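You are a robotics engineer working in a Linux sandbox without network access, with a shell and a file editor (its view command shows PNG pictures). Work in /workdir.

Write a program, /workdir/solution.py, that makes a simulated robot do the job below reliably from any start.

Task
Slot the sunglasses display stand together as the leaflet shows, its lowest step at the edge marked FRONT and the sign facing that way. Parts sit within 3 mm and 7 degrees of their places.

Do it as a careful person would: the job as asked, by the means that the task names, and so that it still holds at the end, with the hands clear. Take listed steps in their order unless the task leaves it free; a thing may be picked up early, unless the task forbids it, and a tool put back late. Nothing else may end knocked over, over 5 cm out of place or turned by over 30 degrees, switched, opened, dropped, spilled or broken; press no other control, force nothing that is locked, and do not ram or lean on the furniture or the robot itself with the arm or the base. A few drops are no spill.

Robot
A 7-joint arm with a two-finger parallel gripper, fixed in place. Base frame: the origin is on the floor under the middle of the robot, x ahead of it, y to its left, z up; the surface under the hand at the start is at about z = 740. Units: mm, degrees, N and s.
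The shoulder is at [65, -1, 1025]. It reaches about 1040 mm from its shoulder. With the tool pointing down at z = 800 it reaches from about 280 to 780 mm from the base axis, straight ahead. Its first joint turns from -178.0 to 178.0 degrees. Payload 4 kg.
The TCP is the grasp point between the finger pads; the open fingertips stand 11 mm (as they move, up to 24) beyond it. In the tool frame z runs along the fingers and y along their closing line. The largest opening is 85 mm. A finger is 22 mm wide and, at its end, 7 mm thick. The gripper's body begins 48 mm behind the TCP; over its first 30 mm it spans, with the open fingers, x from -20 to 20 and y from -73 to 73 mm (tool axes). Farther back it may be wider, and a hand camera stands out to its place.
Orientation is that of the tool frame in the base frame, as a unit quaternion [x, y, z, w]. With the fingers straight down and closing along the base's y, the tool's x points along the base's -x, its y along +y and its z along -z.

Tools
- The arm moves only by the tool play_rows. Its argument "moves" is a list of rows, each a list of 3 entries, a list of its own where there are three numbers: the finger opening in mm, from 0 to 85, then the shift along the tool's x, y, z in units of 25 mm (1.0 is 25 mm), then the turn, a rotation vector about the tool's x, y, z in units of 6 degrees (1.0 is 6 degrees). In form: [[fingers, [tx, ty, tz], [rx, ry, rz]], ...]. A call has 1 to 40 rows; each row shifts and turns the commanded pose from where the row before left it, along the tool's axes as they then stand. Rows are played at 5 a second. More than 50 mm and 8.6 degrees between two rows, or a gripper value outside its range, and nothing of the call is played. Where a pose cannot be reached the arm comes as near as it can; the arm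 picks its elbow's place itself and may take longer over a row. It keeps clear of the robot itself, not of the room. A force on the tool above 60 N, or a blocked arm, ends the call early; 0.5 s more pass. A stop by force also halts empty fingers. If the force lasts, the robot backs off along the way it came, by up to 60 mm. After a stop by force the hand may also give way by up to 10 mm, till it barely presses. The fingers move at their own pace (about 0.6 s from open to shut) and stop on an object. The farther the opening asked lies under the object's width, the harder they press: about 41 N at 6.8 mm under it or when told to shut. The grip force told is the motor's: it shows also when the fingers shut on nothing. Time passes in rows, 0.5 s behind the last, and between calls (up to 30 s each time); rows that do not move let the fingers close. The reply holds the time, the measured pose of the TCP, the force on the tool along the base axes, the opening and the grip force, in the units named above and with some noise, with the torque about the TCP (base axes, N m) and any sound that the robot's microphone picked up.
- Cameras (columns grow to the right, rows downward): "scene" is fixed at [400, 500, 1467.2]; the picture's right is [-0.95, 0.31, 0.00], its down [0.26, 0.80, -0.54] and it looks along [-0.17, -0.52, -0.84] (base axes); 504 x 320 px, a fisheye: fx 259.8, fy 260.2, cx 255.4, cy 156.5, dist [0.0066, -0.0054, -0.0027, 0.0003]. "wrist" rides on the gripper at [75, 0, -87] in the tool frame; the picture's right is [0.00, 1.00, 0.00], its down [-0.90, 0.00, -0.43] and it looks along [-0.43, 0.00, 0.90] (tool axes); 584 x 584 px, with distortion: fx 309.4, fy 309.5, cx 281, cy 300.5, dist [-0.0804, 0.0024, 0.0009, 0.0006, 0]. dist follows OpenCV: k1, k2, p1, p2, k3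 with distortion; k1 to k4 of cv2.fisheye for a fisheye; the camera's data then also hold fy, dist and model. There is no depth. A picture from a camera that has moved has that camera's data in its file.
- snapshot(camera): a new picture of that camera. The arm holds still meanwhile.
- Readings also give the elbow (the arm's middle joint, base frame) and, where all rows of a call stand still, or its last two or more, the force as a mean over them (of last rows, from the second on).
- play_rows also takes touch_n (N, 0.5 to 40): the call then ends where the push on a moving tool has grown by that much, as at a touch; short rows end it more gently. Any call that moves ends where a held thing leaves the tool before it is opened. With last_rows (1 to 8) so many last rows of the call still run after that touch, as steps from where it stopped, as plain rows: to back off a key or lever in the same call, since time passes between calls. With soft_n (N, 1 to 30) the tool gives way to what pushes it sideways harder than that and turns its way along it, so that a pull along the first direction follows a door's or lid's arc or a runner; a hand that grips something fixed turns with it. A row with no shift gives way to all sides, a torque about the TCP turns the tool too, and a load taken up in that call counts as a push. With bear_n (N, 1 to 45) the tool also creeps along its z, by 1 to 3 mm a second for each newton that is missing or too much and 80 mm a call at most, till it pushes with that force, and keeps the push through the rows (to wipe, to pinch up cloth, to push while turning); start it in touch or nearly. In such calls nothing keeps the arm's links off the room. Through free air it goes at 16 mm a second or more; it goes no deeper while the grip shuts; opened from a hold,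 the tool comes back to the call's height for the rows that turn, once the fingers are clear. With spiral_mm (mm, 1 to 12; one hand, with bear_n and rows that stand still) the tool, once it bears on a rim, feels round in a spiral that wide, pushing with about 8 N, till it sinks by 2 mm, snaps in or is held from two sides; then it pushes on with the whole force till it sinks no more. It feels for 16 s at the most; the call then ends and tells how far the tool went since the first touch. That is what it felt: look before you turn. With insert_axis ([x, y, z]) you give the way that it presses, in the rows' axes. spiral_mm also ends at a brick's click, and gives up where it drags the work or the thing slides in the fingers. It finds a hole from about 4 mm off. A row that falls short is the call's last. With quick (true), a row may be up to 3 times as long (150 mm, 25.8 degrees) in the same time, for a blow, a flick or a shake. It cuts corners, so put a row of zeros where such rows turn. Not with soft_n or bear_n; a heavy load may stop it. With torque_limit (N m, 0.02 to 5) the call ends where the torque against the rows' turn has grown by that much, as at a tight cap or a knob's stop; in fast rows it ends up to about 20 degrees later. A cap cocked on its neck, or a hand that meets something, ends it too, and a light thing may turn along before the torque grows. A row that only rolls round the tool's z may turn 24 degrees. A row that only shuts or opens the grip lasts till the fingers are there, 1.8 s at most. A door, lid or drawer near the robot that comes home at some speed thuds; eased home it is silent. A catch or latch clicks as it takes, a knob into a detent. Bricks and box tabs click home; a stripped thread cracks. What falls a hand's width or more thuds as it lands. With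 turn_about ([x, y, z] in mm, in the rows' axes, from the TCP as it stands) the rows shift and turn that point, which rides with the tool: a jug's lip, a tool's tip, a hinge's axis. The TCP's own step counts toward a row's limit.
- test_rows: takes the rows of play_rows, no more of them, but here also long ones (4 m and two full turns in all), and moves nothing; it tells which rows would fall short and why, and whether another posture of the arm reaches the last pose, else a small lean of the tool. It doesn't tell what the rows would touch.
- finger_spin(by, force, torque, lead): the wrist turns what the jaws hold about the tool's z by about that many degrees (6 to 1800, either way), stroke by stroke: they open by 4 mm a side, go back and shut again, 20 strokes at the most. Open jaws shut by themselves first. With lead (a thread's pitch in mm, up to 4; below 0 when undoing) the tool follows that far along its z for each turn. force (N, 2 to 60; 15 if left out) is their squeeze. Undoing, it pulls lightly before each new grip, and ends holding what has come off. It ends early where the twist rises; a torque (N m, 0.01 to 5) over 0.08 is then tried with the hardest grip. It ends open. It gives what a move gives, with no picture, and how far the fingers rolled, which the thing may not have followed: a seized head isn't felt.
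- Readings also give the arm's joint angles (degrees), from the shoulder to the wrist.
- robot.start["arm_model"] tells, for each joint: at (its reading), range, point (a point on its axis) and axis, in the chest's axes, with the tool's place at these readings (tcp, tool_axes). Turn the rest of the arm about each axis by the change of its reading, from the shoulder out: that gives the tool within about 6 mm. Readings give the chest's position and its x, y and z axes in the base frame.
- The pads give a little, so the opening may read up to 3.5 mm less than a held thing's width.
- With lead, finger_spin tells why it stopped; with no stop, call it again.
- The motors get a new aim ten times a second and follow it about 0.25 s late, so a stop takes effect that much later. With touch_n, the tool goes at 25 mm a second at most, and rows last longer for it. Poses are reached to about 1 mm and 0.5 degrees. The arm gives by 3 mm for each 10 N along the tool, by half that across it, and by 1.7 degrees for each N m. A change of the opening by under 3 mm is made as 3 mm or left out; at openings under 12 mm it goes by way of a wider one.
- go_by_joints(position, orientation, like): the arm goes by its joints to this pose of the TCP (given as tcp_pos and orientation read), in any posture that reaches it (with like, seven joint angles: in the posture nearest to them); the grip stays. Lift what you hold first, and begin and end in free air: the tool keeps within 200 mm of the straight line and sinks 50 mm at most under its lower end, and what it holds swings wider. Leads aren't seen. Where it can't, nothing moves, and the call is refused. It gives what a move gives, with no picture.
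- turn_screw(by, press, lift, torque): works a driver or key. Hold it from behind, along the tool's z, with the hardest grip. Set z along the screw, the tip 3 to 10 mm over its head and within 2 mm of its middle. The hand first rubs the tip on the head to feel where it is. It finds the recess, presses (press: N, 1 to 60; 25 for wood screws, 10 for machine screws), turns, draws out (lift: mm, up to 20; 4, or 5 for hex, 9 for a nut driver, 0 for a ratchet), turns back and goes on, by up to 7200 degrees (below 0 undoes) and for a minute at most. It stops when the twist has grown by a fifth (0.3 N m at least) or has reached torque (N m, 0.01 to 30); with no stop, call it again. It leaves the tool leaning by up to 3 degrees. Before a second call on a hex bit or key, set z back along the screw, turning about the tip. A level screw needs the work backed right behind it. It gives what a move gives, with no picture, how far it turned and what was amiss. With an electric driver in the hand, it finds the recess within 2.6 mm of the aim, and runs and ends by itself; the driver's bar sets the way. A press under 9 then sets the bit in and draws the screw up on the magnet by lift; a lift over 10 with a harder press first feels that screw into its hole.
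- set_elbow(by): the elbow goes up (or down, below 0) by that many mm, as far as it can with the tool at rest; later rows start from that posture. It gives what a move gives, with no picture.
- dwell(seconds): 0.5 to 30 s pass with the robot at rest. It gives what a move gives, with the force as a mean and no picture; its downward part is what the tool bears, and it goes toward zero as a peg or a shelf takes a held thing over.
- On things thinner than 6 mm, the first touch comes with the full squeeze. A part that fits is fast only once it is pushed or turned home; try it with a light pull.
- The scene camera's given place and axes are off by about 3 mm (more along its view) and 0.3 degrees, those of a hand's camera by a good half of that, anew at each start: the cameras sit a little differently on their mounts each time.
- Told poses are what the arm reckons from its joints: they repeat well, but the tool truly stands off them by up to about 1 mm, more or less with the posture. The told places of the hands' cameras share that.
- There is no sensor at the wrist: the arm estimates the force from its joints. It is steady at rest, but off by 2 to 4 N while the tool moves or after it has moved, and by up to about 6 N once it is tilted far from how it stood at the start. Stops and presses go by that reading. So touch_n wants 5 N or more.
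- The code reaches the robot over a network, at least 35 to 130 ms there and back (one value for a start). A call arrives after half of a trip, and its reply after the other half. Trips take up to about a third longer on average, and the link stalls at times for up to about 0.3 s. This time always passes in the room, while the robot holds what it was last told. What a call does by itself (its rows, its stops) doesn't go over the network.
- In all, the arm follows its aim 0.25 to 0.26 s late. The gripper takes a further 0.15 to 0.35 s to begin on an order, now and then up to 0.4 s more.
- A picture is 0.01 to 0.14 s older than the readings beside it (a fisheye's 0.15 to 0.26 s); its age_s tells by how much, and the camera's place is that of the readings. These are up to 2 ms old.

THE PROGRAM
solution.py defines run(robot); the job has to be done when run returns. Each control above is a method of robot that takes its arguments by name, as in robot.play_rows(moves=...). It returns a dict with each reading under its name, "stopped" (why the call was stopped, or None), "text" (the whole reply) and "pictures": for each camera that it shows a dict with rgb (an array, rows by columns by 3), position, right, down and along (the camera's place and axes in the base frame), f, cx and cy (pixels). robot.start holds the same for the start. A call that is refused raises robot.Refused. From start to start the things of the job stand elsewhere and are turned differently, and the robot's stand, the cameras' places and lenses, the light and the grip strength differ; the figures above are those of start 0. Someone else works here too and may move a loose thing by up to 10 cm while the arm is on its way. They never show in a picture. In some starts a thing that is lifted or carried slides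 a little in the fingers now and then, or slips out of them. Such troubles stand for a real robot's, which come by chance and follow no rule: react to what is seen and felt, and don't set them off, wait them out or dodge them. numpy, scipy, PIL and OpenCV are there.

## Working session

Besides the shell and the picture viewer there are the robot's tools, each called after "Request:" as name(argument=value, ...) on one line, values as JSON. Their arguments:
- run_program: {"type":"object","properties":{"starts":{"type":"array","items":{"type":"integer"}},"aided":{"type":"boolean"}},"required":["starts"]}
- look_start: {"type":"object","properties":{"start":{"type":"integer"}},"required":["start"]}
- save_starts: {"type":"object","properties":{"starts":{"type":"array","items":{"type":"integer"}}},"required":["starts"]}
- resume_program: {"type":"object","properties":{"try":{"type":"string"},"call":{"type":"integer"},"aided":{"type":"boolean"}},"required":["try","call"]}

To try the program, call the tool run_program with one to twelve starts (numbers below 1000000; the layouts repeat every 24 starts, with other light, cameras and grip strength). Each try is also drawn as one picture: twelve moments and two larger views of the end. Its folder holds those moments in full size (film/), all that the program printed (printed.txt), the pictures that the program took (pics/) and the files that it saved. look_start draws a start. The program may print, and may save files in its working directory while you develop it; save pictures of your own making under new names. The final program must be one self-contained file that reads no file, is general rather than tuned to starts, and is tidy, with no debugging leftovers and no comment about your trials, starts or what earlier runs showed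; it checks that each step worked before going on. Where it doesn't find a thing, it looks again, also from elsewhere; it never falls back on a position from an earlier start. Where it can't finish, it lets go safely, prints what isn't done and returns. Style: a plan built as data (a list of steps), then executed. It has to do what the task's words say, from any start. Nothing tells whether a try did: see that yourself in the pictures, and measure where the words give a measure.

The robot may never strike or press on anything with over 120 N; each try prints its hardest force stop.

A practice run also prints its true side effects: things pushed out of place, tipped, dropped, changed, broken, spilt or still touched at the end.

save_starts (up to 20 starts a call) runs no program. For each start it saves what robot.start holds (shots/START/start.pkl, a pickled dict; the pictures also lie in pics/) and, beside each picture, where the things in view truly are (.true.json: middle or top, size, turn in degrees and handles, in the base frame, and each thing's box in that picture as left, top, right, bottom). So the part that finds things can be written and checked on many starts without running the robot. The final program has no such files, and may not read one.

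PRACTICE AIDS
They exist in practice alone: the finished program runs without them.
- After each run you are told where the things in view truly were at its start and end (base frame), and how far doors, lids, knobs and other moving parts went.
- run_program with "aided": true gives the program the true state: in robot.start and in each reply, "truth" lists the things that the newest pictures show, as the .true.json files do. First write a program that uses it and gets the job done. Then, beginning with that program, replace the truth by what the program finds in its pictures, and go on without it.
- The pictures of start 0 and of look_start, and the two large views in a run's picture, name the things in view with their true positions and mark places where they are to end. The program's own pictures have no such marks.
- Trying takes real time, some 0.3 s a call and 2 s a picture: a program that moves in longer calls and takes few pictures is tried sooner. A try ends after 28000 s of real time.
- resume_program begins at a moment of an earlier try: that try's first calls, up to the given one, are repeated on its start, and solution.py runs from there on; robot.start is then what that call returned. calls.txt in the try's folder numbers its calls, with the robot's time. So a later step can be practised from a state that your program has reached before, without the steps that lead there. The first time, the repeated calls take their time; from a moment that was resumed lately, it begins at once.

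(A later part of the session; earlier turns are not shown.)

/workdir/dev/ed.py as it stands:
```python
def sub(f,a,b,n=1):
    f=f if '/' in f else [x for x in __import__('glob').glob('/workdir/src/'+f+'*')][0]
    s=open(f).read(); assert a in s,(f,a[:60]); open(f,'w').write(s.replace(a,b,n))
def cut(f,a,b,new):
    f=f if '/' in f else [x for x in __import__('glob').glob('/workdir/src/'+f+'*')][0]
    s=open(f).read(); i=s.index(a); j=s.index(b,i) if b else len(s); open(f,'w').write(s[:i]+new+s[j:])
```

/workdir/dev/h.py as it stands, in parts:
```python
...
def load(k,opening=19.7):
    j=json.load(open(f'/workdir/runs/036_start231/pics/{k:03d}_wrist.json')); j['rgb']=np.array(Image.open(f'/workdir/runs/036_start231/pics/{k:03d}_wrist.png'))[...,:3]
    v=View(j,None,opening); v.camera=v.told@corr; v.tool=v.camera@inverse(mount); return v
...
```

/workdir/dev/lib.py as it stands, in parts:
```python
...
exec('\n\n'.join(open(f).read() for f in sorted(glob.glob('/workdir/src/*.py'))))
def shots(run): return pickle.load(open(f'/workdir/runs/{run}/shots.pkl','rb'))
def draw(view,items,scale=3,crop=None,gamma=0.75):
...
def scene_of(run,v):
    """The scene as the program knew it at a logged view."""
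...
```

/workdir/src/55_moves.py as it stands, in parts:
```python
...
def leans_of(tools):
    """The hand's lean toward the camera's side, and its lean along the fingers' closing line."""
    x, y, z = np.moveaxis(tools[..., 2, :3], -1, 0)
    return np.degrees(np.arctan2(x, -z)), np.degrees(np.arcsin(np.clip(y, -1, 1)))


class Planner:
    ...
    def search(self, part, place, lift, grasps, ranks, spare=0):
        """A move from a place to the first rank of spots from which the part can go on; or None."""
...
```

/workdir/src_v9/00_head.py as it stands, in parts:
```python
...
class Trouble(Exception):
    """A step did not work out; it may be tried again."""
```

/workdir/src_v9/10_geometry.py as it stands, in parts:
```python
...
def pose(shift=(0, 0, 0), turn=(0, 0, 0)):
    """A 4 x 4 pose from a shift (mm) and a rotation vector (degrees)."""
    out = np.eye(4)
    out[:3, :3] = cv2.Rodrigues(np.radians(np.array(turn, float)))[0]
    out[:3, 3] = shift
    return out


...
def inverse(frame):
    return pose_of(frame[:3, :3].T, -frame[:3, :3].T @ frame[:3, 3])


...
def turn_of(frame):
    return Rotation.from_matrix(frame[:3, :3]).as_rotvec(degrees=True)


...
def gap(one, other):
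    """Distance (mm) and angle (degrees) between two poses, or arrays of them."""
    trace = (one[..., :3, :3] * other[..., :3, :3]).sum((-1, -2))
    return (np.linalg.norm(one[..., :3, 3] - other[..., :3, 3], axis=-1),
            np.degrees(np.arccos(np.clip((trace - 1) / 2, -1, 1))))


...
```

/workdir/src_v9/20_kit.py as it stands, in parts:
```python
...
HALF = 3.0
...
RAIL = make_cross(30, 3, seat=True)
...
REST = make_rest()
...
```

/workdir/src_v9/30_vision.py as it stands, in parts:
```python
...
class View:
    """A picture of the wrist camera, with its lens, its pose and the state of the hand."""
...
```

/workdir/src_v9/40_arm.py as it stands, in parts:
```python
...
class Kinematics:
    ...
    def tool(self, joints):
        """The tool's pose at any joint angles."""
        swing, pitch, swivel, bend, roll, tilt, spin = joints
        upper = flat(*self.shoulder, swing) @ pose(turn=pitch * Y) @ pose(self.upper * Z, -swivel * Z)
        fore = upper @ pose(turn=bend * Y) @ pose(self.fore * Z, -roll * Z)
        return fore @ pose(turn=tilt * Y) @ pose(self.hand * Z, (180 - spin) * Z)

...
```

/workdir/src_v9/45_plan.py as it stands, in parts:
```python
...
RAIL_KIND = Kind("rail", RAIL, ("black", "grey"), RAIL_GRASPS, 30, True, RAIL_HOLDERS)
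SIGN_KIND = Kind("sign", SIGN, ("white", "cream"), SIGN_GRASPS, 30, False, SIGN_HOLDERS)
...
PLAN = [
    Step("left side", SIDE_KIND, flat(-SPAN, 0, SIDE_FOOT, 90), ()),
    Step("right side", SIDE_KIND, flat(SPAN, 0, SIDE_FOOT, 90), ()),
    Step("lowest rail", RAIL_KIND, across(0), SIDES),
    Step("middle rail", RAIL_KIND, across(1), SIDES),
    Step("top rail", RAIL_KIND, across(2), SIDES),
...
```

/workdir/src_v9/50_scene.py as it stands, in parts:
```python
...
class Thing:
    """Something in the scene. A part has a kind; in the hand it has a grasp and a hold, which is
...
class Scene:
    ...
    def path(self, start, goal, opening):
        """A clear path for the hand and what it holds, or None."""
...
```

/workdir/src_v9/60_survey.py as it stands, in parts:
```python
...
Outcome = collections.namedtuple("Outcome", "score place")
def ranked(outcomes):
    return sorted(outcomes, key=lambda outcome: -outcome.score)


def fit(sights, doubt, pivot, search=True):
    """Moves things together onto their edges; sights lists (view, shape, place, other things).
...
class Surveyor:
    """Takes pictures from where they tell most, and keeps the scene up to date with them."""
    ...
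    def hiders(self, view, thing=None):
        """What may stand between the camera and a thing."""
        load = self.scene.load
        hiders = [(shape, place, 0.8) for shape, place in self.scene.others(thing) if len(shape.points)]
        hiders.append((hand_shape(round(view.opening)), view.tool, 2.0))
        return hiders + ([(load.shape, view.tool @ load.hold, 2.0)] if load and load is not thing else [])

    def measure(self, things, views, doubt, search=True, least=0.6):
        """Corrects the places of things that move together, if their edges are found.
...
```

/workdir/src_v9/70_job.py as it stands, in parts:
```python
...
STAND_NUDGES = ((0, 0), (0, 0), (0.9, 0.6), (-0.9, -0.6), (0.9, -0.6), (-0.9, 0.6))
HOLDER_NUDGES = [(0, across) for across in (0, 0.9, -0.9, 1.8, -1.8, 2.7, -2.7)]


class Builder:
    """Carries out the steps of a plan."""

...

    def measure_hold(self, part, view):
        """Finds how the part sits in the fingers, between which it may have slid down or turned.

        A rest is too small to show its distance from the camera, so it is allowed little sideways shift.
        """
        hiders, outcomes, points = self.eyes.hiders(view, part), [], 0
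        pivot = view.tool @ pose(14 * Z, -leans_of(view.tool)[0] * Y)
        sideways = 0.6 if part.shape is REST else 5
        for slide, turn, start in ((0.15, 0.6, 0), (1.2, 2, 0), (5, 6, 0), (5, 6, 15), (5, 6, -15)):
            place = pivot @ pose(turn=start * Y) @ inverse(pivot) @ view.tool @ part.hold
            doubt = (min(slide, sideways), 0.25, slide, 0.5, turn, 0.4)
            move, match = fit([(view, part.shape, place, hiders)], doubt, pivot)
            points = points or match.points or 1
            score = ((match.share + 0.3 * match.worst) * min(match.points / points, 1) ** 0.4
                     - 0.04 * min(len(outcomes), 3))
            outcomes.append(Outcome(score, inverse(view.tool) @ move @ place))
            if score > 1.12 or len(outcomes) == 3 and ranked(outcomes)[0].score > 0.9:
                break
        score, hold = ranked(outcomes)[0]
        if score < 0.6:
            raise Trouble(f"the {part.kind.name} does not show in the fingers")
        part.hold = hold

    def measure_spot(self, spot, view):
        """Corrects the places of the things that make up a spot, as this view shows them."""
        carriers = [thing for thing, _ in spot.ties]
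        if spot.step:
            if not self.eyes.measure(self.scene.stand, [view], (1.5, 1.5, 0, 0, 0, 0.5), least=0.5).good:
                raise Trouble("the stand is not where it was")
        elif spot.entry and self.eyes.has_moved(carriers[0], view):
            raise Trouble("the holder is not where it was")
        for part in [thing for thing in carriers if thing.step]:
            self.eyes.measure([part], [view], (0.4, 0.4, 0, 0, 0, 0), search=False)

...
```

View /workdir/dev/a.png

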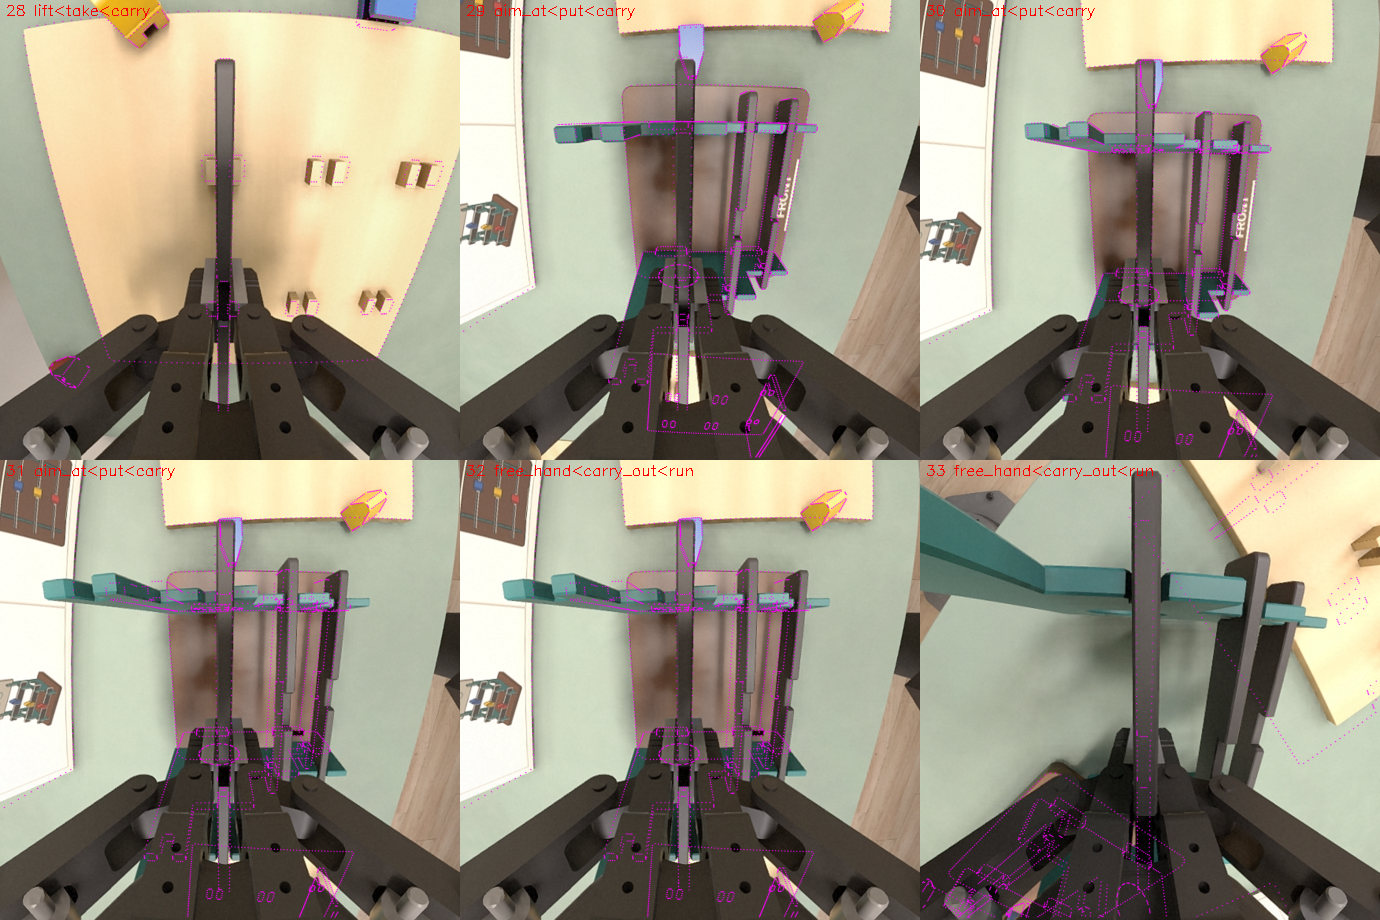

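```bash
cd /workdir; sed -n 68,190p src/30_vision.py
```

```text
PROFILE_STEP = 0.5
FAINTEST_EDGE = 3.5


class Trace:
    """The edges that a view shows near those of a shape at a supposed pose."""

    def __init__(self, view, shape, place, others, reach):
        seen = view.unhidden(apply(place, shape.points), [(shape, place, -0.15)] + others)
        self.view, self.points = view, shape.points[seen]
        if not seen.any():
            return
        self.pixels = view.project(apply(place, self.points))
        along = view.project(apply(place, self.points + 0.5 * shape.tangents[seen])) - self.pixels
        length = np.linalg.norm(along, axis=1, keepdims=True) + 1e-9
        along /= length
        self.normals = along[:, ::-1] * (1, -1)
        self.weights = np.minimum(length[:, 0] / 0.35, 1.0)
        self.offsets = np.arange(-reach, reach + 0.01, PROFILE_STEP)
        line = self.pixels[:, None] + self.offsets[:, None] * self.normals[:, None]
        strips = [view.sample(view.rgb, line + k * along[:, None]) for k in (-1.5, 0.0, 1.5)]
        slope = gaussian_filter1d(sum(strips) / 3, 1.5, axis=1, order=1, mode="nearest")
        self.slope = np.linalg.norm(slope, axis=2) / PROFILE_STEP
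        sideways = gaussian_filter1d(strips[2] - strips[0], 1.5, axis=1, mode="nearest") / 3
        left, mid, right = self.slope[:, :-2], self.slope[:, 1:-1], self.slope[:, 2:]
        peak = (mid > left) & (mid >= right) & (mid > FAINTEST_EDGE)
        peak &= np.linalg.norm(sideways, axis=2)[:, 1:-1] < 0.6 * mid + 1.0
        vertex = 0.5 * (left - right) / np.minimum(left - 2 * mid + right, -1e-6)
        self.peaks = np.where(peak, self.offsets[1:-1] + vertex * PROFILE_STEP, 1e3)
        self.strength = np.where(peak, mid / (mid + 8.0), 0.0)

    def moves(self, local):
        """How far each point moves across its edge with the shape at this pose to the camera."""
        return ((self.view.lens(apply(local, self.points)) - self.pixels) * self.normals).sum(1)

    def nearest(self, moves):
        index = np.abs(self.peaks - moves[:, None]).argmin(1)[:, None]
        found = np.take_along_axis(self.peaks, index, 1)[:, 0]
        return found - moves, np.take_along_axis(self.strength, index, 1)[:, 0] * self.weights

    def scores(self, moves, blur):
        """For rows of moves, how well the points would lie on edges."""
        size = 2 * int(2.5 * blur / PROFILE_STEP) + 1
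        bell = ((np.arange(size) - size // 2) * PROFILE_STEP / blur) ** 2 / 2
        table = np.exp(grey_dilation(np.log(self.strength + 1e-4), structure=-bell[None]))
        table = np.pad(table * self.weights[:, None], ((0, 0), (1, 1)))
        index = np.rint((moves - self.offsets[0]) / PROFILE_STEP).astype(int)
        return table[np.arange(len(table)), index.clip(0, table.shape[1] - 1)].sum(1)


class Match:
    """The outcome of a fit: its values, the edge points in view and the share of them that matched.

    worst is that share among the edges that tell of a shift in the least supported direction.
    """

    def __init__(self, values, points=0, share=0.0, worst=0.0):
        self.values, self.points, self.share, self.worst = values, points, share, worst
        self.score, self.good = share + 0.5 * worst, False


def align(sights, model, doubt, search=True):
    """Finds the values that lay shapes on the edges in pictures.

    sights lists (view, shape, other things); model(values) gives each shape's pose to its
    camera; doubt is the standard deviation of each value about zero. The first three are a shift.
    """
    doubt = np.asarray(doubt, float)
    free = np.flatnonzero(doubt > 0)
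    values, random = np.zeros(len(doubt)), np.random.default_rng(0)

    def trace(reach):
        traces = [Trace(view, shape, view.camera @ local, others, reach)
                  for (view, shape, others), local in zip(sights, model(values))]
        used = [i for i, t in enumerate(traces) if len(t.points)]

        def moves(at):
            locals_ = model(at)
            return [traces[i].moves(locals_[i]) for i in used]

        nudged = [moves(values + 1e-3 * doubt * (np.arange(len(doubt)) == k)) for k in free]
        slopes = [np.column_stack(column) / 1e-3 for column in zip(*nudged)]
        return [traces[i] for i in used], slopes, moves

    for width in (1.0, 0.3) if search else ():
        traces, slopes, _ = trace(2)
        if not traces:
            return Match(values)
        sway = width * np.percentile(np.linalg.norm(np.vstack(slopes), axis=1), 80)
        traces, slopes, _ = trace(np.clip(np.ceil(3 * sway) + 4, 6, 70))
        best = np.zeros((1, len(free)))
        for scatter in (1.0, 0.45, 0.2, 0.1):
            tried = np.repeat(best, 1200 // len(best), axis=0)
            tried = np.vstack([best, tried + random.normal(0, width * scatter, tried.shape)])
            blur = max(0.9, 0.35 * sway * scatter)
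            score = sum(t.scores(tried @ s.T, blur) for t, s in zip(traces, slopes))
            score = score * (1 - 0.01 * ((tried + values[free] / doubt[free]) ** 2).sum(1))
            best = tried[np.argsort(-score)[:20]]
        values[free] += best[0] * doubt[free]

    for widths in ((2.0, 1.4, 1.0), (1.0, 0.7, 0.6, 0.6)):
        traces, slopes, moves = trace(6)
        if not traces:
            return Match(values)
        slope = np.vstack(slopes)
        for width in widths:
            miss, weight = np.hstack([t.nearest(m) for t, m in zip(traces, moves(values))])
            weight = weight * np.exp(-0.5 * (miss / (1.5 * width)) ** 2)
            known = slope.T @ (slope * weight[:, None]) + np.eye(len(free))
            step = np.linalg.solve(known, slope.T @ (weight * miss) - values[free] / doubt[free])
            values[free] += step * doubt[free]
    counts, matched = np.hstack([t.weights for t in traces]), np.abs(miss) < 1.2
    shifts = (slope / doubt[free])[:, free < 3]
    shifts /= np.sqrt((shifts ** 2).sum(1).mean())
    told, possible = (shifts.T @ (shifts * weights[:, None]) + np.eye(shifts.shape[1])
                      for weights in (counts * matched, counts))
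    worst = np.linalg.eigvals(np.linalg.solve(possible, told)).real.min()
    return Match(values, counts.sum(), counts[matched].sum() / counts.sum(), worst)
```

```bash
cd /workdir; cat > dev/holdstat.py <<'Q'
import glob,re,sys
import numpy as np
num=lambda s:[float(x) for x in re.findall(r'-?\d+\.?\d*(?:e-?\d+)?',s)]
rows=[]
for f in sorted(glob.glob('/workdir/runs/0[2-9]*/log.txt')):
    run=f.split('/')[-2]
    if int(run[:3])<int(sys.argv[1]): continue
    L=open(f).read().split('\n'); name='';first=False;fits=[];look=None
    for i,l in enumerate(L):
        t=l[7:] if len(l)>7 else ''
        m=re.search(r'transfer (.*?) lean (\[.*?\]) > (\[.*?\]) w (\d+) .*tcp in part (\[.*?\]).* to (\w+)',l)
        if m: name=m.group(1);g=m.groups()[1:];first=True
        if 'look#' in l: look=int(re.search(r'look#(\d+)',l).group(1));fits=[]
        if 'fit hold' in l: fits.append(num(l.split(']')[1]))
        if re.search(r'\d   hold ',l):
            v=num(l.split('hold')[1])
            nxt=next((x for x in L[i:] if '  lower ' in x or 'TROUBLE' in x),'')
            if first: rows.append((run,look,name,g,v,fits,nxt[7:70]))
            first=False
for key in ('rail','sign','side','rest'):
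    R=[r for r in rows if key in r[2]]
    big=[r for r in R if abs(r[4][4])>2.5 or np.hypot(r[4][0],r[4][2])>2.5]
    print(key,len(R),'big',len(big))
    if key in sys.argv:
        for r in big: print('  ',r[0],r[1],r[3][0],r[3][2],r[3][3],r[3][4],'hold',np.round([r[4][0],r[4][2],r[4][4]],1),[(int(a),b,c) for a,b,c in r[5]],r[6])
Q
python3 dev/holdstat.py 30 rail | cut -c1-260
```

```text
rail 237 big 20
   032_start109 23 [0. 1.] 6 [ 0.  0. 28.] stand hold [ 0.1  1.8 -2.6] [(62, 0.71, 0.11), (64, 0.88, 0.73), (68, 0.85, 0.84)]   lower True above home 2.4
   032_start128 21 [-0.  1.] 6 [ 0.  0. 28.] stand hold [-1.4  1.5 -4.1] [(63, 0.59, 0.1), (61, 0.82, 0.51), (61, 0.77, 0.47)]   lower False above home 6.4
   033_start125 22 [ 6. -1.] 6 [ 1. -0. 28.] stand hold [  2.6   2.5 -14.3] [(66, 0.41, 0.1), (67, 0.55, 0.29), (60, 0.8, 0.33), (67, 0.82, 0.22), (67, 0.84, 0.57)]   lower True above home 10.7
   034_start113 22 [12. -0.] 6 [ 3. -0. 28.] stand hold [-0.8  3.6  0.1] [(68, 0.72, 0.24), (68, 0.84, 0.74), (63, 0.94, 0.93)]   lower True above home -0.1
   034_start204 17 [12. -0.] 6 [ 3. -0. 28.] stand hold [-0.8  3.8  0.2] [(67, 0.73, 0.21), (68, 0.87, 0.71), (68, 0.9, 0.88)]   lower True above home 0.4
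   034_start204 31 [6. 0.] 6 [-1.  0. 28.] stand hold [ 0.3  2.6 -0.4] [(62, 0.81, 0.27), (66, 0.89, 0.88), (63, 0.9, 0.89)]   lower True above home 1.3
   034_start206 37 [6. 1.] 6 [ 1. -0. 28.] stand hold [ 2.6 -0.1  1. ] [(69, 0.68, 0.1), (68, 0.85, 0.85), (68, 0.87, 0.87)]   lower True above home -0.9
   034_start207 18 [6. 1.] 6 [ 1. -0. 28.] stand hold [-0.8  7.7 -2.9] [(67, 0.6, 0.1), (62, 0.81, 0.26), (62, 0.94, 0.77)]   lower True above home 0.2
   035_start214 30 [ 6. -0.] 6 [ 1. -0. 28.] stand hold [ 0.   3.1 -0.4] [(66, 0.79, 0.27), (68, 0.94, 0.94)]   lower True above home 0.7
   035_start217 20 [ 6. -0.] 6 [ 1. -0. 28.] stand hold [ 1.1  2.1 -5.4] [(66, 0.68, 0.64), (66, 0.67, 0.63), (67, 0.82, 0.54)]   lower True above home 2.9
   041_start239 34 [6. 0.] 6 [ 1. -0. 28.] stand hold [1.7 2.7 1.7] [(96, 0.75, 0.09), (68, 0.66, 0.59), (104, 0.78, 0.52), (78, 0.82, 0.82), (83, 0.82, 0.59)]   lower True above home -0.2
   041_start240 49 [-30.   0.] 30 [-40. -26.  15.] holder hold [-2.1  1.3  2.6] [(131, 0.82, 0.42), (129, 0.91, 0.82), (130, 0.91, 0.82)]   lower True above home -0.2
   043_start245 34 [ 6. -0.] 6 [-1.  0. 28.] stand hold [-0.7  3.2  0.7] [(64, 0.67, 0.1), (62, 0.82, 0.73), (62, 0.87, 0.85)]   lower False above home 15.6
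   043_start251 19 [ 6. -1.] 6 [ 1. -0. 28.] stand hold [-0.2  5.4 -0.2] [(67, 0.67, 0.1), (67, 0.82, 0.26), (67, 0.9, 0.54)]   lower True above home 0.2
   047_start270 29 [-0. -1.] 6 [-0. -0. 28.] stand hold [ 1.3 -2.2 -8.6] [(61, 0.77, 0.37), (63, 0.79, 0.65), (66, 0.89, 0.53)]   lower False above home 8.0
   047_start270 252 [60.  0.] 6 [ 8. -0. 26.] stand hold [-0.2 -0.2 -3.3] [(64, 0.88, 0.57), (62, 0.92, 0.64), (62, 0.92, 0.64)]   lower True above home 2.1
   047_start271 18 [12. -0.] 6 [ 3. -0. 28.] stand hold [-1.8  6.8 -3.9] [(68, 0.47, 0.1), (68, 0.81, 0.27), (63, 0.89, 0.7)]   lower True above home -0.6
   047_start272 45 [66. -0.] 6 [-5. -0. 27.] stand hold [0.8 7.8 1.2] [(66, 0.49, 0.41), (69, 0.87, 0.58), (71, 0.93, 0.96)]   lower True above home 0.3
   047_start274 72 [60.  0.] 6 [-8.  0. 26.] stand hold [-15.2   7.3   4.7] [(66, 0.29, 0.06), (66, 0.61, 0.38), (57, 0.86, 0.54), (54, 0.57, 0.61), (70, 0.46, 0.07)]   lower False above home 1.2
   047_start278 27 [6. 1.] 6 [-1.  0. 28.] stand hold [ 1.   2.7 -1.6] [(66, 0.67, 0.27), (69, 0.83, 0.81), (68, 0.84, 0.82)]   lower True above home 1.4
sign 80 big 13
side 225 big 32
rest 395 big 54
```

```bash
cd /workdir; grep -n "def scene_of" -A22 dev/lib.py; python3 dev/holdstat.py 34 sign side | cut -c1-200; cat dev/ed.py
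```

```text
105:def scene_of(run,v):
106-    """The scene as the program knew it at a logged view."""
107-    s=int(run.split('start')[-1]); sc=Scene(Kinematics(startof(s%24))); K={k.name:k for k in PLATE_KINDS+REST_KINDS}
108-    N={'BASE':'base','RAIL_BOARD':'rail board','SIDE_BOARD':'side board','LEAFLET':'leaflet','WALL':'wall','TABLE':'table','COLUMN':'column'}
109-    for n,p,k,l in v.extra['things']:
110-        t=Thing(globals()[n],p,K.get(k))
111-        if not k: sc.fixtures[N[n]]=t
112-        elif l: sc.loose.append(t)
113-        else: t.step=PLAN[len(sc.built)]; sc.built[t.step.name]=t
114-    sc.table_frame=sc.base.place; sc.table_extent=v.extra.get('extent',np.array([[-590,-226],[595,500]]))
115-    return sc
116-def eyes_of(run,v):
117-    e=Surveyor(None,scene_of(run,v)); e.palette=Palette(tagged(run)[0]); return e
118-def simulate(sc,step,part,tool):
119-    pl=Planner(sc); line=''; t0=time.time(); ok=False
120-    for k in range(5):
121-        f=pl.transfer(part,step)
122-        if not f: line+=' FAIL'; break
123-        g,lift,spot,tip=f; target=spot.place; part.place=part.place@tip; line+=' T%.0f'%turn_of(tip)[0] if gap(tip,pose())[1]>1 else ''
124-        try:
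125-            p1=sc.path(tool,part.place@g.hand@pose(-APPROACH*Z),g.opening)
126-            sc.loose.remove(part); sc.load=part; part.hold=inverse(g.hand)
127-            p2=sc.path(shifted(part.place@g.hand,lift),shifted(target@g.hand,spot.rise),g.width)
rail 188 big 17
sign 60 big 10
   034_start204 100 [ 0. -0.] 6 [ 0.  0. 61.] stand hold [ 1.2  1.3 -3.4] [(54, 0.83, 0.81), (56, 0.96, 0.96)]   lower True above home -0.4
   034_start206 81 [6. 0.] 6 [ 1. -0. 61.] stand hold [ 2.3 -1.5  0.9] [(56, 0.91, 0.15), (54, 0.93, 0.15), (56, 1.0, 1.0)]   lower True above home 0.6
   035_start208 103 [-44.   5.] 66 [21. 21. 33.] holder hold [-4.7  3.1  0.7] [(155, 0.52, 0.14), (151, 0.93, 0.64), (150, 0.93, 0.65)]   lower True above home -0.4
   035_start208 109 [48. -0.] 6 [ 9.  0. 58.] stand hold [ 2.5 -0.6 -0.1] [(69, 0.8, 0.23), (70, 0.94, 0.32), (70, 0.94, 0.32)]   lower True above home -0.6
   041_start234 56 [6. 0.] 6 [-1.  0. 61.] stand hold [ 1.4  0.9 -2.5] [(56, 0.82, 0.79), (57, 0.93, 0.93)]   lower True above home -1.2
   041_start236 52 [ 6. -1.] 6 [-1.  0. 61.] stand hold [ 2.3 -1.2 -6. ] [(57, 0.81, 0.15), (56, 0.88, 0.85), (56, 0.91, 0.9)]   lower False above home 14.8
   041_start240 95 [ 6. -1.] 6 [-1.  0. 61.] stand hold [-0.5  1.2 -2.8] [(56, 0.73, 0.15), (56, 0.89, 0.89)]   lower False above home 22.7
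   043_start240 67 [-0. -1.] 6 [ 0.  0. 61.] stand hold [ 1.7  0.8 -6.3] [(55, 0.8, 0.75), (54, 0.87, 0.85), (55, 0.91, 0.9)]   lower False above home 25.3
   043_start248 69 [-0. -1.] 6 [-0. -0. 61.] stand hold [0.5 3.2 3.7] [(54, 0.8, 0.79), (54, 0.83, 0.82), (58, 0.86, 0.86)]   lower True above home -3.2
   043_start253 75 [-0. -1.] 6 [ 0.  0. 61.] stand hold [1.3 3.3 3.2] [(54, 0.85, 0.36), (54, 0.87, 0.87), (56, 0.93, 0.93)]   lower True above home 11.5
side 180 big 23
   034_start113 13 [25. -0.] 24 [ 66.  -1. 162.] stand hold [-0.5  2.6 -0.2] [(263, 0.79, 0.58), (263, 0.89, 0.82), (264, 0.89, 0.83)]   lower True above home 2.7
   034_start207 13 [25.  0.] 24 [ 66.  -1. 162.] stand hold [-1.   3.1 -0.5] [(248, 0.78, 0.6), (249, 0.91, 0.8), (248, 0.9, 0.78)]   lower True above home 2.2
   041_start239 13 [25.  0.] 24 [ 66.  -1. 162.] stand hold [-1.9  2.5  0.4] [(253, 0.79, 0.28), (255, 0.84, 0.3), (254, 0.83, 0.3), (254, 0.85, 0.43), (121, 0.71, 0.12)]   lower False above home 10.5
   041_start241 17 [25.  0.] 24 [ 66.  -1. 162.] stand hold [-1.   3.1  0.3] [(253, 0.76, 0.51), (253, 0.85, 0.72), (252, 0.86, 0.78)]   lower True above home 2.2
   043_start247 11 [20. -0.] 24 [ 66.  -1. 162.] stand hold [ 1.9 -2.4 -0.4] [(296, 0.79, 0.54), (295, 0.84, 0.75), (296, 0.85, 0.84)]   lower True above home 1.8
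   043_start247 17 [15. -0.] 24 [ 66.  -1. 162.] stand hold [ 1.5 -2.2 -0.6] [(328, 0.8, 0.54), (329, 0.83, 0.63), (329, 0.85, 0.69)]   lower True above home 1.4
   043_start248 14 [20.  0.] 24 [ 66.  -1. 162.] stand hold [-1.   4.  -0.4] [(296, 0.75, 0.45), (296, 0.89, 0.7), (297, 0.89, 0.73)]   lower False above home 13.8
   043_start249 9 [20.  0.] 24 [ 66.  -1. 162.] stand hold [-4.4 12.8 -0.1] [(294, 0.4, 0.2), (294, 0.41, 0.25), (286, 0.58, 0.28), (286, 0.61, 0.4), (186, 0.37, 0.15)]   lower True above home 2.0
   043_start253 9 [25.  0.] 24 [ 66.  -1. 162.] stand hold [-5.8 10.6  0.7] [(262, 0.45, 0.13), (263, 0.62, 0.29), (254, 0.89, 0.86)]   lower True above home 2.8
   044_start0 17 [34. 14.] 54 [-30.  22.  27.] table hold [-2.8 -2.5 -2. ] [(58, 0.21, 0.14), (56, 0.88, 0.66), (56, 0.8, 0.68)]   lower False above home 1.3
   044_start11 32 [-45. -15.] 24 [ 66.   1. 162.] stand hold [ 1.7 -3.9 -0.1] [(208, 0.69, 0.52), (208, 0.76, 0.56), (208, 0.81, 0.79)]   lower True above home 0.8
   044_start20 30 [ 25. -11.] 24 [ 66.   1. 162.] stand hold [ 1.7 -2.3 -0.2] [(264, 0.8, 0.58), (264, 0.83, 0.65), (264, 0.85, 0.76)]   lower True above home 1.5
   044_start250 54 [22. -0.] 24 [ 66.  -1. 162.] stand hold [-0.5 -2.6  0.5] [(255, 0.66, 0.33), (255, 0.89, 0.73), (254, 0.89, 0.73)]   lower True above home 1.6
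   044_start8 16 [-40.  -9.] 54 [-61. -22.  27.] table hold [ 1.4 -3.3 -0.5] [(357, 0.77, 0.5), (356, 0.85, 0.63), (355, 0.85, 0.59)]   lower False above home 1.9
   046_start259 14 [25.  0.] 24 [ 66.  -1. 162.] stand hold [ 0.9  8.8 13.3] [(251, 0.18, 0.12), (281, 0.24, 0.19), (351, 0.61, 0.34), (355, 0.63, 0.39), (206, 0.21, 0.21)]   lower True above home 2.0
   047_start268 13 [25.  0.] 24 [ 66.  -1. 162.] stand hold [-3.3  7.6  0.2] [(252, 0.57, 0.15), (250, 0.79, 0.57), (248, 0.88, 0.7)]   lower True above home 0.7
   047_start270 208 [-46. -14.] 68 [ 44. -19. 120.] stand hold [ 1.1 -3.4  2.2] [(331, 0.62, 0.31), (328, 0.8, 0.78), (329, 0.8, 0.78)]   lower False above home 13.5
   047_start271 9 [10.  0.] 24 [ 66.   0. 162.] stand hold [-1.6 12.4  2.4] [(359, 0.28, 0.17), (363, 0.87, 0.74), (363, 0.9, 0.88)]   lower True above home 0.8
   047_start272 20 [21. -0.] 24 [ 66.  -1. 162.] stand hold [ 0.8 -3.2  0.4] [(258, 0.74, 0.53), (259, 0.88, 0.83), (258, 0.88, 0.83)]   lower True above home 1.5
   047_start273 27 [21.  0.] 24 [ 66.   1. 162.] stand hold [ 1.8 -3.4 -0. ] [(262, 0.73, 0.5), (262, 0.79, 0.61), (263, 0.81, 0.68)]   lower True above home 1.6
   047_start274 9 [25. -0.] 24 [ 66.  -1. 162.] stand hold [-2.4  2.9  0.4] [(251, 0.84, 0.65), (249, 0.9, 0.7), (250, 0.9, 0.71)]   lower True above home 2.4
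   047_start274 36 [25.  0.] 24 [ 66.  -1. 162.] stand hold [-4.8  8.5  0.7] [(256, 0.48, 0.19), (250, 0.85, 0.68), (249, 0.88, 0.75)]   lower True above home 0.8
   047_start275 9 [ 0. -0.] 24 [ 66.  -0. 162.] stand hold [0.2 4.4 0.2] [(376, 0.56, 0.4), (379, 0.86, 0.64), (379, 0.87, 0.64)]   lower True above home 2.2
rest 312 big 36
def sub(f,a,b,n=1):
    f=f if '/' in f else [x for x in __import__('glob').glob('/workdir/src/'+f+'*')][0]
    s=open(f).read(); assert a in s,(f,a[:60]); open(f,'w').write(s.replace(a,b,n))
def cut(f,a,b,new):
    f=f if '/' in f else [x for x in __import__('glob').glob('/workdir/src/'+f+'*')][0]
    s=open(f).read(); i=s.index(a); j=s.index(b,i) if b else len(s); open(f,'w').write(s[:i]+new+s[j:])
```

```bash
cd /workdir/dev; cat > holdset.py <<'Q'
from lib import *
import re,os
out=[]
for f in sorted(glob.glob('/workdir/runs/0[34]*/log.txt')):
    run=f.split('/')[-2]
    if int(run[:3])<32 or not os.path.exists(f.replace('log.txt','shots.pkl')): continue
    L=open(f).read().split('\n'); first=False; want=[]
    for i,l in enumerate(L):
        m=re.search(r'transfer (.*?) lean (\[.*?\]) > (\[.*?\]) w (\d+) ',l)
        if m: name,w=m.group(1),int(m.group(4));first=True
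        if 'look#' in l: look=int(re.search(r'look#(\d+)',l).group(1))
        if 'fit hold' in l and first:
            first=False
            if w==6: want.append((look,name,next((x for x in L[i:] if '  lower ' in x or 'TROUBLE' in x),'')[7:50]))
    if not want: continue
    S=shots(run)
    for look,name,res in want:
        s=S[look]; out.append((run,look,name,res,s))
    del S
print(len(out)); pickle.dump(out,open('holdset.pkl','wb'))
Q
python3 holdset.py; ls -la holdset.pkl
```

```text
304
-rw-r--r-- 1 agent agent 311806586 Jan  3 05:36 holdset.pkl
```

```bash
cd /workdir/dev; cat > holdtest.py <<'Q'
from lib import *
H=pickle.load(open('holdset.pkl','rb'))
def setup(run,s):
    v=View(dict(_P0,rgb=s['rgb']),s['tool'],s['opening']); v.camera=s['camera']; v.extra=s
    sc=scene_of(run,v); shape=globals()[s['load'][0]]; part=Thing(shape,pose(),RAIL_KIND if shape is RAIL else SIGN_KIND)
    part.hold=s['load'][1]; sc.load=part; return v,part,Surveyor(None,sc)
from lib import _P0
HYP=[(0.15,0.15,0.6,0),(0.8,1.2,0.6,0),(1,5,0.6,0),(5,5,0.6,0),(1.2,1.2,2,0),(5,5,6,0),(5,5,6,15),(5,5,6,-15)]
res=[]
for run,look,name,r,s in H[int(sys.argv[1])::2]:
    v,part,eyes=setup(run,s); hiders=eyes.hiders(v,part); pivot=v.tool@pose(14*Z,-leans_of(v.tool)[0]*Y); row={}
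    for tag,pre in (('asis',pose()),('t8',pose(turn=8*Y)),('t-8',pose(turn=-8*Y)),('t18',pose(turn=18*Y)),('s7',pose(-7*Z))):
        o=[]
        for side,down,turn,start in HYP:
            place=pivot@pose(turn=start*Y)@pre@inverse(pivot)@v.tool@part.hold
            move,m=fit([(v,part.shape,place,hiders)],(side,.25,down,.5,turn,.4),pivot)
            e=inverse(pivot)@move@place@inverse(v.tool@part.hold)@pivot
            o.append((m.points,m.share,m.worst,e[0,3],e[2,3],turn_of(e)[1]))
        row[tag]=np.array(o)
    res.append((run,look,name,r,row))
pickle.dump(res,open('holdres%s.pkl'%sys.argv[1],'wb'))
Q
export OMP_NUM_THREADS=1 OPENBLAS_NUM_THREADS=1; time (python3 holdtest.py 0 & python3 holdtest.py 1; wait)
```

```text
real	3m37.037s
user	7m8.525s
sys	0m0.889s
```

```bash
cd /workdir/dev; cat > holdeval.py <<'Q'
import pickle,numpy as np
np.set_printoptions(precision=2,suppress=True,linewidth=170)
R=pickle.load(open('holdres0.pkl','rb'))+pickle.load(open('holdres1.pkl','rb'))
def choose(o,order,pen,tp,stop=1.12):
    out=[];p0=o[order[0],0] or 1
    for n,k in enumerate(order):
        pts,sh,w,x,z,t=o[k]
        out.append(((sh+.3*w)*min(pts/p0,1)**.4-pen[n]-tp*abs(o[k,5]-o[0,5]),k))
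        if out[-1][0]>stop or n==len(order)-3 and max(out)[0]>.9: break
    return max(out)
def report(label,*a):
    print(label)
    for tag in ('asis','s7','t8','t-8','t18'):
        for key in ('rail','sign'):
            c=[(choose(r[4][tag],*a),r) for r in R if key in r[2]]
            E=np.array([r[4][tag][k,3:] for (s,k),r in c]); S=np.array([s for (s,k),r in c])
            print(f'  {tag:5s}{key} n={len(E)} |turn|>2: {(abs(E[:,2])>2).sum():3d} >4: {(abs(E[:,2])>4).sum():3d}  |x|>1.5: {(abs(E[:,0])>1.5).sum():3d}  |z|>2.5: {(abs(E[:,1])>2.5).sum():3d}  score<.6: {(S<.6).sum()} med x {np.median(abs(E[:,0])):.2f}')
report('old',[0,4,5,6,7],[0,.04,.08,.12,.12],0)
report('new a',[0,1,2,5,6,7],[0,.04,.06,.1,.12,.12],0.015)
report('new b',[0,2,5,6,7],[0,.04,.08,.12,.12],0.015)
report('new c',[0,1,3,5,6,7],[0,.04,.08,.1,.12,.12],0.015)
report('old+pen',[0,4,5,6,7],[0,.04,.08,.12,.12],0.02)
Q
python3 holdeval.py
```

```text
old
  asis rail n=228 |turn|>2:  10 >4:   6  |x|>1.5:   7  |z|>2.5:  13  score<.6: 1 med x 0.19
  asis sign n=76 |turn|>2:   9 >4:   3  |x|>1.5:   6  |z|>2.5:   5  score<.6: 0 med x 0.16
  s7   rail n=228 |turn|>2:  37 >4:  21  |x|>1.5:  24  |z|>2.5:  44  score<.6: 1 med x 0.42
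  s7   sign n=76 |turn|>2:  57 >4:  13  |x|>1.5:  16  |z|>2.5:  68  score<.6: 0 med x 0.88
  t8   rail n=228 |turn|>2: 106 >4:  17  |x|>1.5:  10  |z|>2.5:  22  score<.6: 0 med x 0.41
  t8   sign n=76 |turn|>2:  68 >4:  48  |x|>1.5:  11  |z|>2.5:   9  score<.6: 0 med x 0.52
  t-8  rail n=228 |turn|>2:  82 >4:  60  |x|>1.5:  13  |z|>2.5:  22  score<.6: 1 med x 0.43
  t-8  sign n=76 |turn|>2:  60 >4:  21  |x|>1.5:  16  |z|>2.5:   7  score<.6: 0 med x 0.51
  t18  rail n=228 |turn|>2: 138 >4:  87  |x|>1.5:  43  |z|>2.5: 104  score<.6: 0 med x 0.59
  t18  sign n=76 |turn|>2:  69 >4:  48  |x|>1.5:  20  |z|>2.5:  38  score<.6: 0 med x 0.71
new a
  asis rail n=228 |turn|>2:   1 >4:   0  |x|>1.5:   3  |z|>2.5:  19  score<.6: 1 med x 0.19
  asis sign n=76 |turn|>2:   0 >4:   0  |x|>1.5:   3  |z|>2.5:   4  score<.6: 1 med x 0.13
  s7   rail n=228 |turn|>2:   0 >4:   0  |x|>1.5:   9  |z|>2.5:  31  score<.6: 2 med x 0.37
  s7   sign n=76 |turn|>2:   3 >4:   2  |x|>1.5:  11  |z|>2.5:  67  score<.6: 0 med x 0.79
  t8   rail n=228 |turn|>2: 186 >4: 181  |x|>1.5:  21  |z|>2.5: 158  score<.6: 0 med x 0.55
  t8   sign n=76 |turn|>2:  71 >4:  65  |x|>1.5:  21  |z|>2.5:  35  score<.6: 0 med x 1.02
  t-8  rail n=228 |turn|>2: 203 >4: 202  |x|>1.5:  13  |z|>2.5:  90  score<.6: 1 med x 0.55
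  t-8  sign n=76 |turn|>2:  73 >4:  71  |x|>1.5:  15  |z|>2.5:  58  score<.6: 1 med x 0.81
  t18  rail n=228 |turn|>2: 172 >4: 164  |x|>1.5:  47  |z|>2.5: 157  score<.6: 4 med x 0.56
  t18  sign n=76 |turn|>2:  70 >4:  54  |x|>1.5:  20  |z|>2.5:  38  score<.6: 0 med x 0.71
new b
  asis rail n=228 |turn|>2:   2 >4:   0  |x|>1.5:   3  |z|>2.5:  20  score<.6: 1 med x 0.19
  asis sign n=76 |turn|>2:   1 >4:   0  |x|>1.5:   4  |z|>2.5:   7  score<.6: 1 med x 0.14
  s7   rail n=228 |turn|>2:   0 >4:   0  |x|>1.5:   9  |z|>2.5:  30  score<.6: 1 med x 0.38
  s7   sign n=76 |turn|>2:   3 >4:   2  |x|>1.5:  13  |z|>2.5:  33  score<.6: 0 med x 0.43
  t8   rail n=228 |turn|>2: 173 >4: 165  |x|>1.5:  17  |z|>2.5: 155  score<.6: 0 med x 0.50
  t8   sign n=76 |turn|>2:  71 >4:  63  |x|>1.5:  24  |z|>2.5:  54  score<.6: 0 med x 1.07
  t-8  rail n=228 |turn|>2: 187 >4: 186  |x|>1.5:  13  |z|>2.5: 114  score<.6: 1 med x 0.49
  t-8  sign n=76 |turn|>2:  73 >4:  71  |x|>1.5:  10  |z|>2.5:  61  score<.6: 1 med x 0.46
  t18  rail n=228 |turn|>2: 184 >4: 175  |x|>1.5:  52  |z|>2.5: 171  score<.6: 4 med x 0.71
  t18  sign n=76 |turn|>2:  70 >4:  55  |x|>1.5:  19  |z|>2.5:  40  score<.6: 0 med x 0.55
new c
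  asis rail n=228 |turn|>2:   1 >4:   0  |x|>1.5:   5  |z|>2.5:  18  score<.6: 1 med x 0.19
  asis sign n=76 |turn|>2:   0 >4:   0  |x|>1.5:   4  |z|>2.5:   4  score<.6: 1 med x 0.14
  s7   rail n=228 |turn|>2:   1 >4:   0  |x|>1.5:  11  |z|>2.5:  31  score<.6: 2 med x 0.38
  s7   sign n=76 |turn|>2:   2 >4:   2  |x|>1.5:  13  |z|>2.5:  68  score<.6: 0 med x 0.81
  t8   rail n=228 |turn|>2: 175 >4: 167  |x|>1.5:  37  |z|>2.5: 139  score<.6: 0 med x 0.62
  t8   sign n=76 |turn|>2:  71 >4:  68  |x|>1.5:  26  |z|>2.5:  39  score<.6: 0 med x 1.07
  t-8  rail n=228 |turn|>2: 198 >4: 194  |x|>1.5:  23  |z|>2.5:  67  score<.6: 1 med x 0.59
  t-8  sign n=76 |turn|>2:  74 >4:  74  |x|>1.5:  22  |z|>2.5:  53  score<.6: 1 med x 0.98
  t18  rail n=228 |turn|>2: 190 >4: 181  |x|>1.5: 113  |z|>2.5: 179  score<.6: 4 med x 1.36
  t18  sign n=76 |turn|>2:  74 >4:  61  |x|>1.5:  34  |z|>2.5:  48  score<.6: 0 med x 1.25
old+pen
  asis rail n=228 |turn|>2:   5 >4:   2  |x|>1.5:   7  |z|>2.5:  10  score<.6: 1 med x 0.19
  asis sign n=76 |turn|>2:   3 >4:   0  |x|>1.5:   4  |z|>2.5:   3  score<.6: 1 med x 0.15
  s7   rail n=228 |turn|>2:  19 >4:   5  |x|>1.5:  17  |z|>2.5:  30  score<.6: 1 med x 0.42
  s7   sign n=76 |turn|>2:  54 >4:   8  |x|>1.5:  17  |z|>2.5:  68  score<.6: 0 med x 0.81
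  t8   rail n=228 |turn|>2: 150 >4:  38  |x|>1.5:   9  |z|>2.5:  28  score<.6: 1 med x 0.41
  t8   sign n=76 |turn|>2:  69 >4:  52  |x|>1.5:   9  |z|>2.5:   7  score<.6: 0 med x 0.47
  t-8  rail n=228 |turn|>2: 174 >4: 145  |x|>1.5:  29  |z|>2.5:  12  score<.6: 1 med x 0.49
  t-8  sign n=76 |turn|>2:  65 >4:  28  |x|>1.5:  18  |z|>2.5:   8  score<.6: 1 med x 0.58
  t18  rail n=228 |turn|>2: 188 >4: 162  |x|>1.5:  59  |z|>2.5: 124  score<.6: 14 med x 0.63
  t18  sign n=76 |turn|>2:  74 >4:  61  |x|>1.5:  16  |z|>2.5:  31  score<.6: 1 med x 0.70
```

```bash
cd /workdir/dev; cat > e1.py <<'Q'
from ed import *
cut('70','    def measure_hold(self','    def measure_spot(self','''    def measure_hold(self, part, view):
        """Finds how the part sits in the fingers, between which it may have slid down or turned.

        A rest is too small to show its distance from the camera, so it is allowed little sideways shift.
        A plate held by its faces shows edge on, where a slide looks much like a turn; the slide is favoured.
        """
        hiders, outcomes, points = self.eyes.hiders(view, part), [], 0
        pivot, held = view.tool @ pose(14 * Z, -leans_of(view.tool)[0] * Y), view.tool @ part.hold
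        edge_on = part.grasp.width == 2 * HALF
        for sideways, down, turn, start in (NO_SLIP, SLIDE if edge_on else SMALL_SLIP, *LARGE_SLIPS):
            place = pivot @ pose(turn=start * Y) @ inverse(pivot) @ held
            doubt = (min(sideways, 0.6) if part.shape is REST else sideways, 0.25, down, 0.5, turn, 0.4)
            move, match = fit([(view, part.shape, place, hiders)], doubt, pivot)
            points = points or match.points or 1
            score = ((match.share + 0.3 * match.worst) * min(match.points / points, 1) ** 0.4
                     - 0.04 * min(len(outcomes), 3) - 0.015 * edge_on * gap(move @ place, held)[1])
            outcomes.append(Outcome(score, inverse(view.tool) @ move @ place))
            if score > 1.12 or len(outcomes) == 3 and ranked(outcomes)[0].score > 0.9:
                break
        score, hold = ranked(outcomes)[0]
        if score < 0.6:
            raise Trouble(f"the {part.kind.name} does not show in the fingers")
        part.hold = hold

''')
sub('70','''2.7, -2.7)]
''','''2.7, -2.7)]
# How a part may move in the fingers: the doubts sideways, down and in its turn, and a guess at that turn.
NO_SLIP, SLIDE, SMALL_SLIP = (0.15, 0.15, 0.6, 0), (1, 5, 0.6, 0), (1.2, 1.2, 2, 0)
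LARGE_SLIPS = [(5, 5, 6, start) for start in (0, 15, -15)]
''')
Q
python3 e1.py
cat > carr.py <<'Q'
from lib import *
from lib import _P0
import re,os
for f in sorted(glob.glob('/workdir/runs/0[34]*/log.txt')):
    run=f.split('/')[-2]
    if int(run[:3])<32 or not os.path.exists(f.replace('log.txt','shots.pkl')): continue
    L=open(f).read().split('\n'); want=[]; failed=None
    for i,l in enumerate(L):
        m=re.search(r'transfer (.*?) lean .* to (\w+)',l)
        if m: name,to=m.groups(); failed=None
        if 'lower False' in l and to=='stand': failed=l.split()[-1]
        if 'look#' in l and failed:
            if 'aim_at' in l: want.append((int(re.search(r'look#(\d+)',l).group(1)),name,failed))
            failed=None
    if not want: continue
    S=shots(run)
    for look,name,h in want:
        s=S[look]; v=View(dict(_P0,rgb=s['rgb']),s['tool'],s['opening']); v.camera=s['camera']; v.extra=s
        sc=scene_of(run,v); shape=globals()[s['load'][0]]; part=Thing(shape,pose(),RAIL_KIND); part.hold=s['load'][1]; sc.load=part; e=Surveyor(None,sc)
        step=next(p for p in PLAN if p.name==name); cs=[sc.built[n] for n in step.onto if n in sc.built] or [sc.base]
        ms=[e.measure([c],[v],(0.7,0.7,0,0,0,0.15),least=2) for c in cs]; m2=e.measure(cs,[v],(0.7,0.7,0,0,0,0.15),least=2)
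        print(run,look,name,h,[(int(m.points),round(float(m.share),2)) for m in ms],'both',round(float(m2.share),2))
    del S
Q
python3 carr.py
```

```text
032_start109 64 sign 10.2 [(0, 0.0), (0, 0.0)] both 0.0
032_start128 13 right side 11.0 [(98, 0.98)] both 0.98
032_start128 24 middle rail 6.4 [(23, 1.0), (278, 0.82)] both 0.82
032_start17 12 right side 12.0 [(99, 0.96)] both 0.96
032_start20 9 left side 12.6 [(78, 1.0)] both 1.0
032_start23 9 left side 12.7 [(92, 0.98)] both 0.98
033_start113 91 sign 16.5 [(161, 0.21), (85, 0.63)] both 0.39
033_start113 92 sign 16.4 [(164, 0.21), (86, 0.61)] both 0.39
033_start113 93 sign 16.4 [(160, 0.24), (83, 0.58)] both 0.38
033_start113 94 sign 16.5 [(163, 0.24), (87, 0.62)] both 0.4
033_start113 95 sign 16.4 [(158, 0.19), (81, 0.65)] both 0.34
033_start113 107 sign 14.2 [(141, 0.27), (154, 0.59)] both 0.42
033_start113 108 sign 14.6 [(137, 0.33), (148, 0.59)] both 0.43
033_start113 109 sign 14.5 [(145, 0.33), (159, 0.54)] both 0.42
033_start113 110 sign 14.7 [(137, 0.33), (151, 0.57)] both 0.4
033_start113 111 sign 14.6 [(136, 0.37), (152, 0.59)] both 0.43
033_start113 719 left side 11.8 [(207, 0.95)] both 0.95
033_start126 123 sign 13.9 [(160, 0.76), (98, 0.91)] both 0.84
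034_start206 31 middle rail 13.8 [(32, 0.97), (274, 0.87)] both 0.88
035_start215 25 right side 12.5 [(92, 0.88)] both 0.88
035_start216 85 sign 28.4 [(150, 0.9), (100, 0.89)] both 0.9
035_start217 14 right side 13.4 [(106, 0.98)] both 0.98
035_start218 14 right side 11.4 [(94, 0.99)] both 0.99
035_start218 15 right side 11.5 [(108, 0.98)] both 0.98
035_start218 59 sign 14.4 [(157, 0.86), (125, 0.94)] both 0.9
035_start219 25 right side 10.9 [(97, 1.0)] both 1.0
041_start233 22 middle rail 14.8 [(319, 0.39), (0, 0.0)] both 0.39
041_start233 23 middle rail 15.0 [(308, 0.37), (0, 0.0)] both 0.37
041_start235 15 right side 12.2 [(109, 0.98)] both 0.98
041_start236 54 sign 14.8 [(91, 0.86), (170, 0.79)] both 0.81
041_start239 15 right side 10.5 [(109, 0.99)] both 0.99
041_start240 97 sign 22.7 [(87, 0.89), (162, 0.7)] both 0.76
041_start240 98 sign 22.2 [(85, 0.9), (156, 0.73)] both 0.79
041_start240 99 sign 22.2 [(84, 0.89), (158, 0.8)] both 0.82
041_start242 16 right side 10.2 [(103, 0.98)] both 0.98
041_start242 17 right side 12.4 [(103, 0.97)] both 0.97
041_start243 10 left side 12.9 [(88, 1.0)] both 1.0
043_start240 10 left side 13.0 [(88, 1.0)] both 1.0
043_start240 69 sign 25.3 [(108, 0.9), (163, 0.79)] both 0.85
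043_start240 70 sign 15.6 [(110, 0.9), (163, 0.71)] both 0.78
043_start244 35 middle rail 13.8 [(29, 0.93), (272, 0.8)] both 0.83
043_start245 36 middle rail 15.6 [(300, 0.47), (25, 1.0)] both 0.52
043_start245 37 middle rail 15.8 [(303, 0.49), (27, 1.0)] both 0.47
043_start248 10 left side 11.5 [(213, 0.99)] both 0.99
043_start248 16 right side 13.8 [(110, 0.95)] both 0.95
044_start8 59 right side 11.5 [(121, 0.86)] both 0.86
044_start8 60 right side 10.6 [(121, 0.88)] both 0.88
044_start8 61 right side 10.2 [(121, 0.93)] both 0.93
044_start8 62 right side 10.1 [(121, 0.88)] both 0.88
044_start8 63 right side 11.0 [(121, 0.88)] both 0.88
047_start268 60 sign 14.0 [(160, 0.78), (101, 0.91)] both 0.83
047_start270 31 top rail 8.0 [(52, 0.06), (255, 0.41)] both 0.37
047_start270 210 right side 13.5 [(102, 0.95)] both 0.95
047_start270 211 right side 13.5 [(96, 0.92)] both 0.92
047_start273 15 right side 11.5 [(104, 0.95)] both 0.95
047_start273 16 right side 11.3 [(104, 0.98)] both 0.98
```

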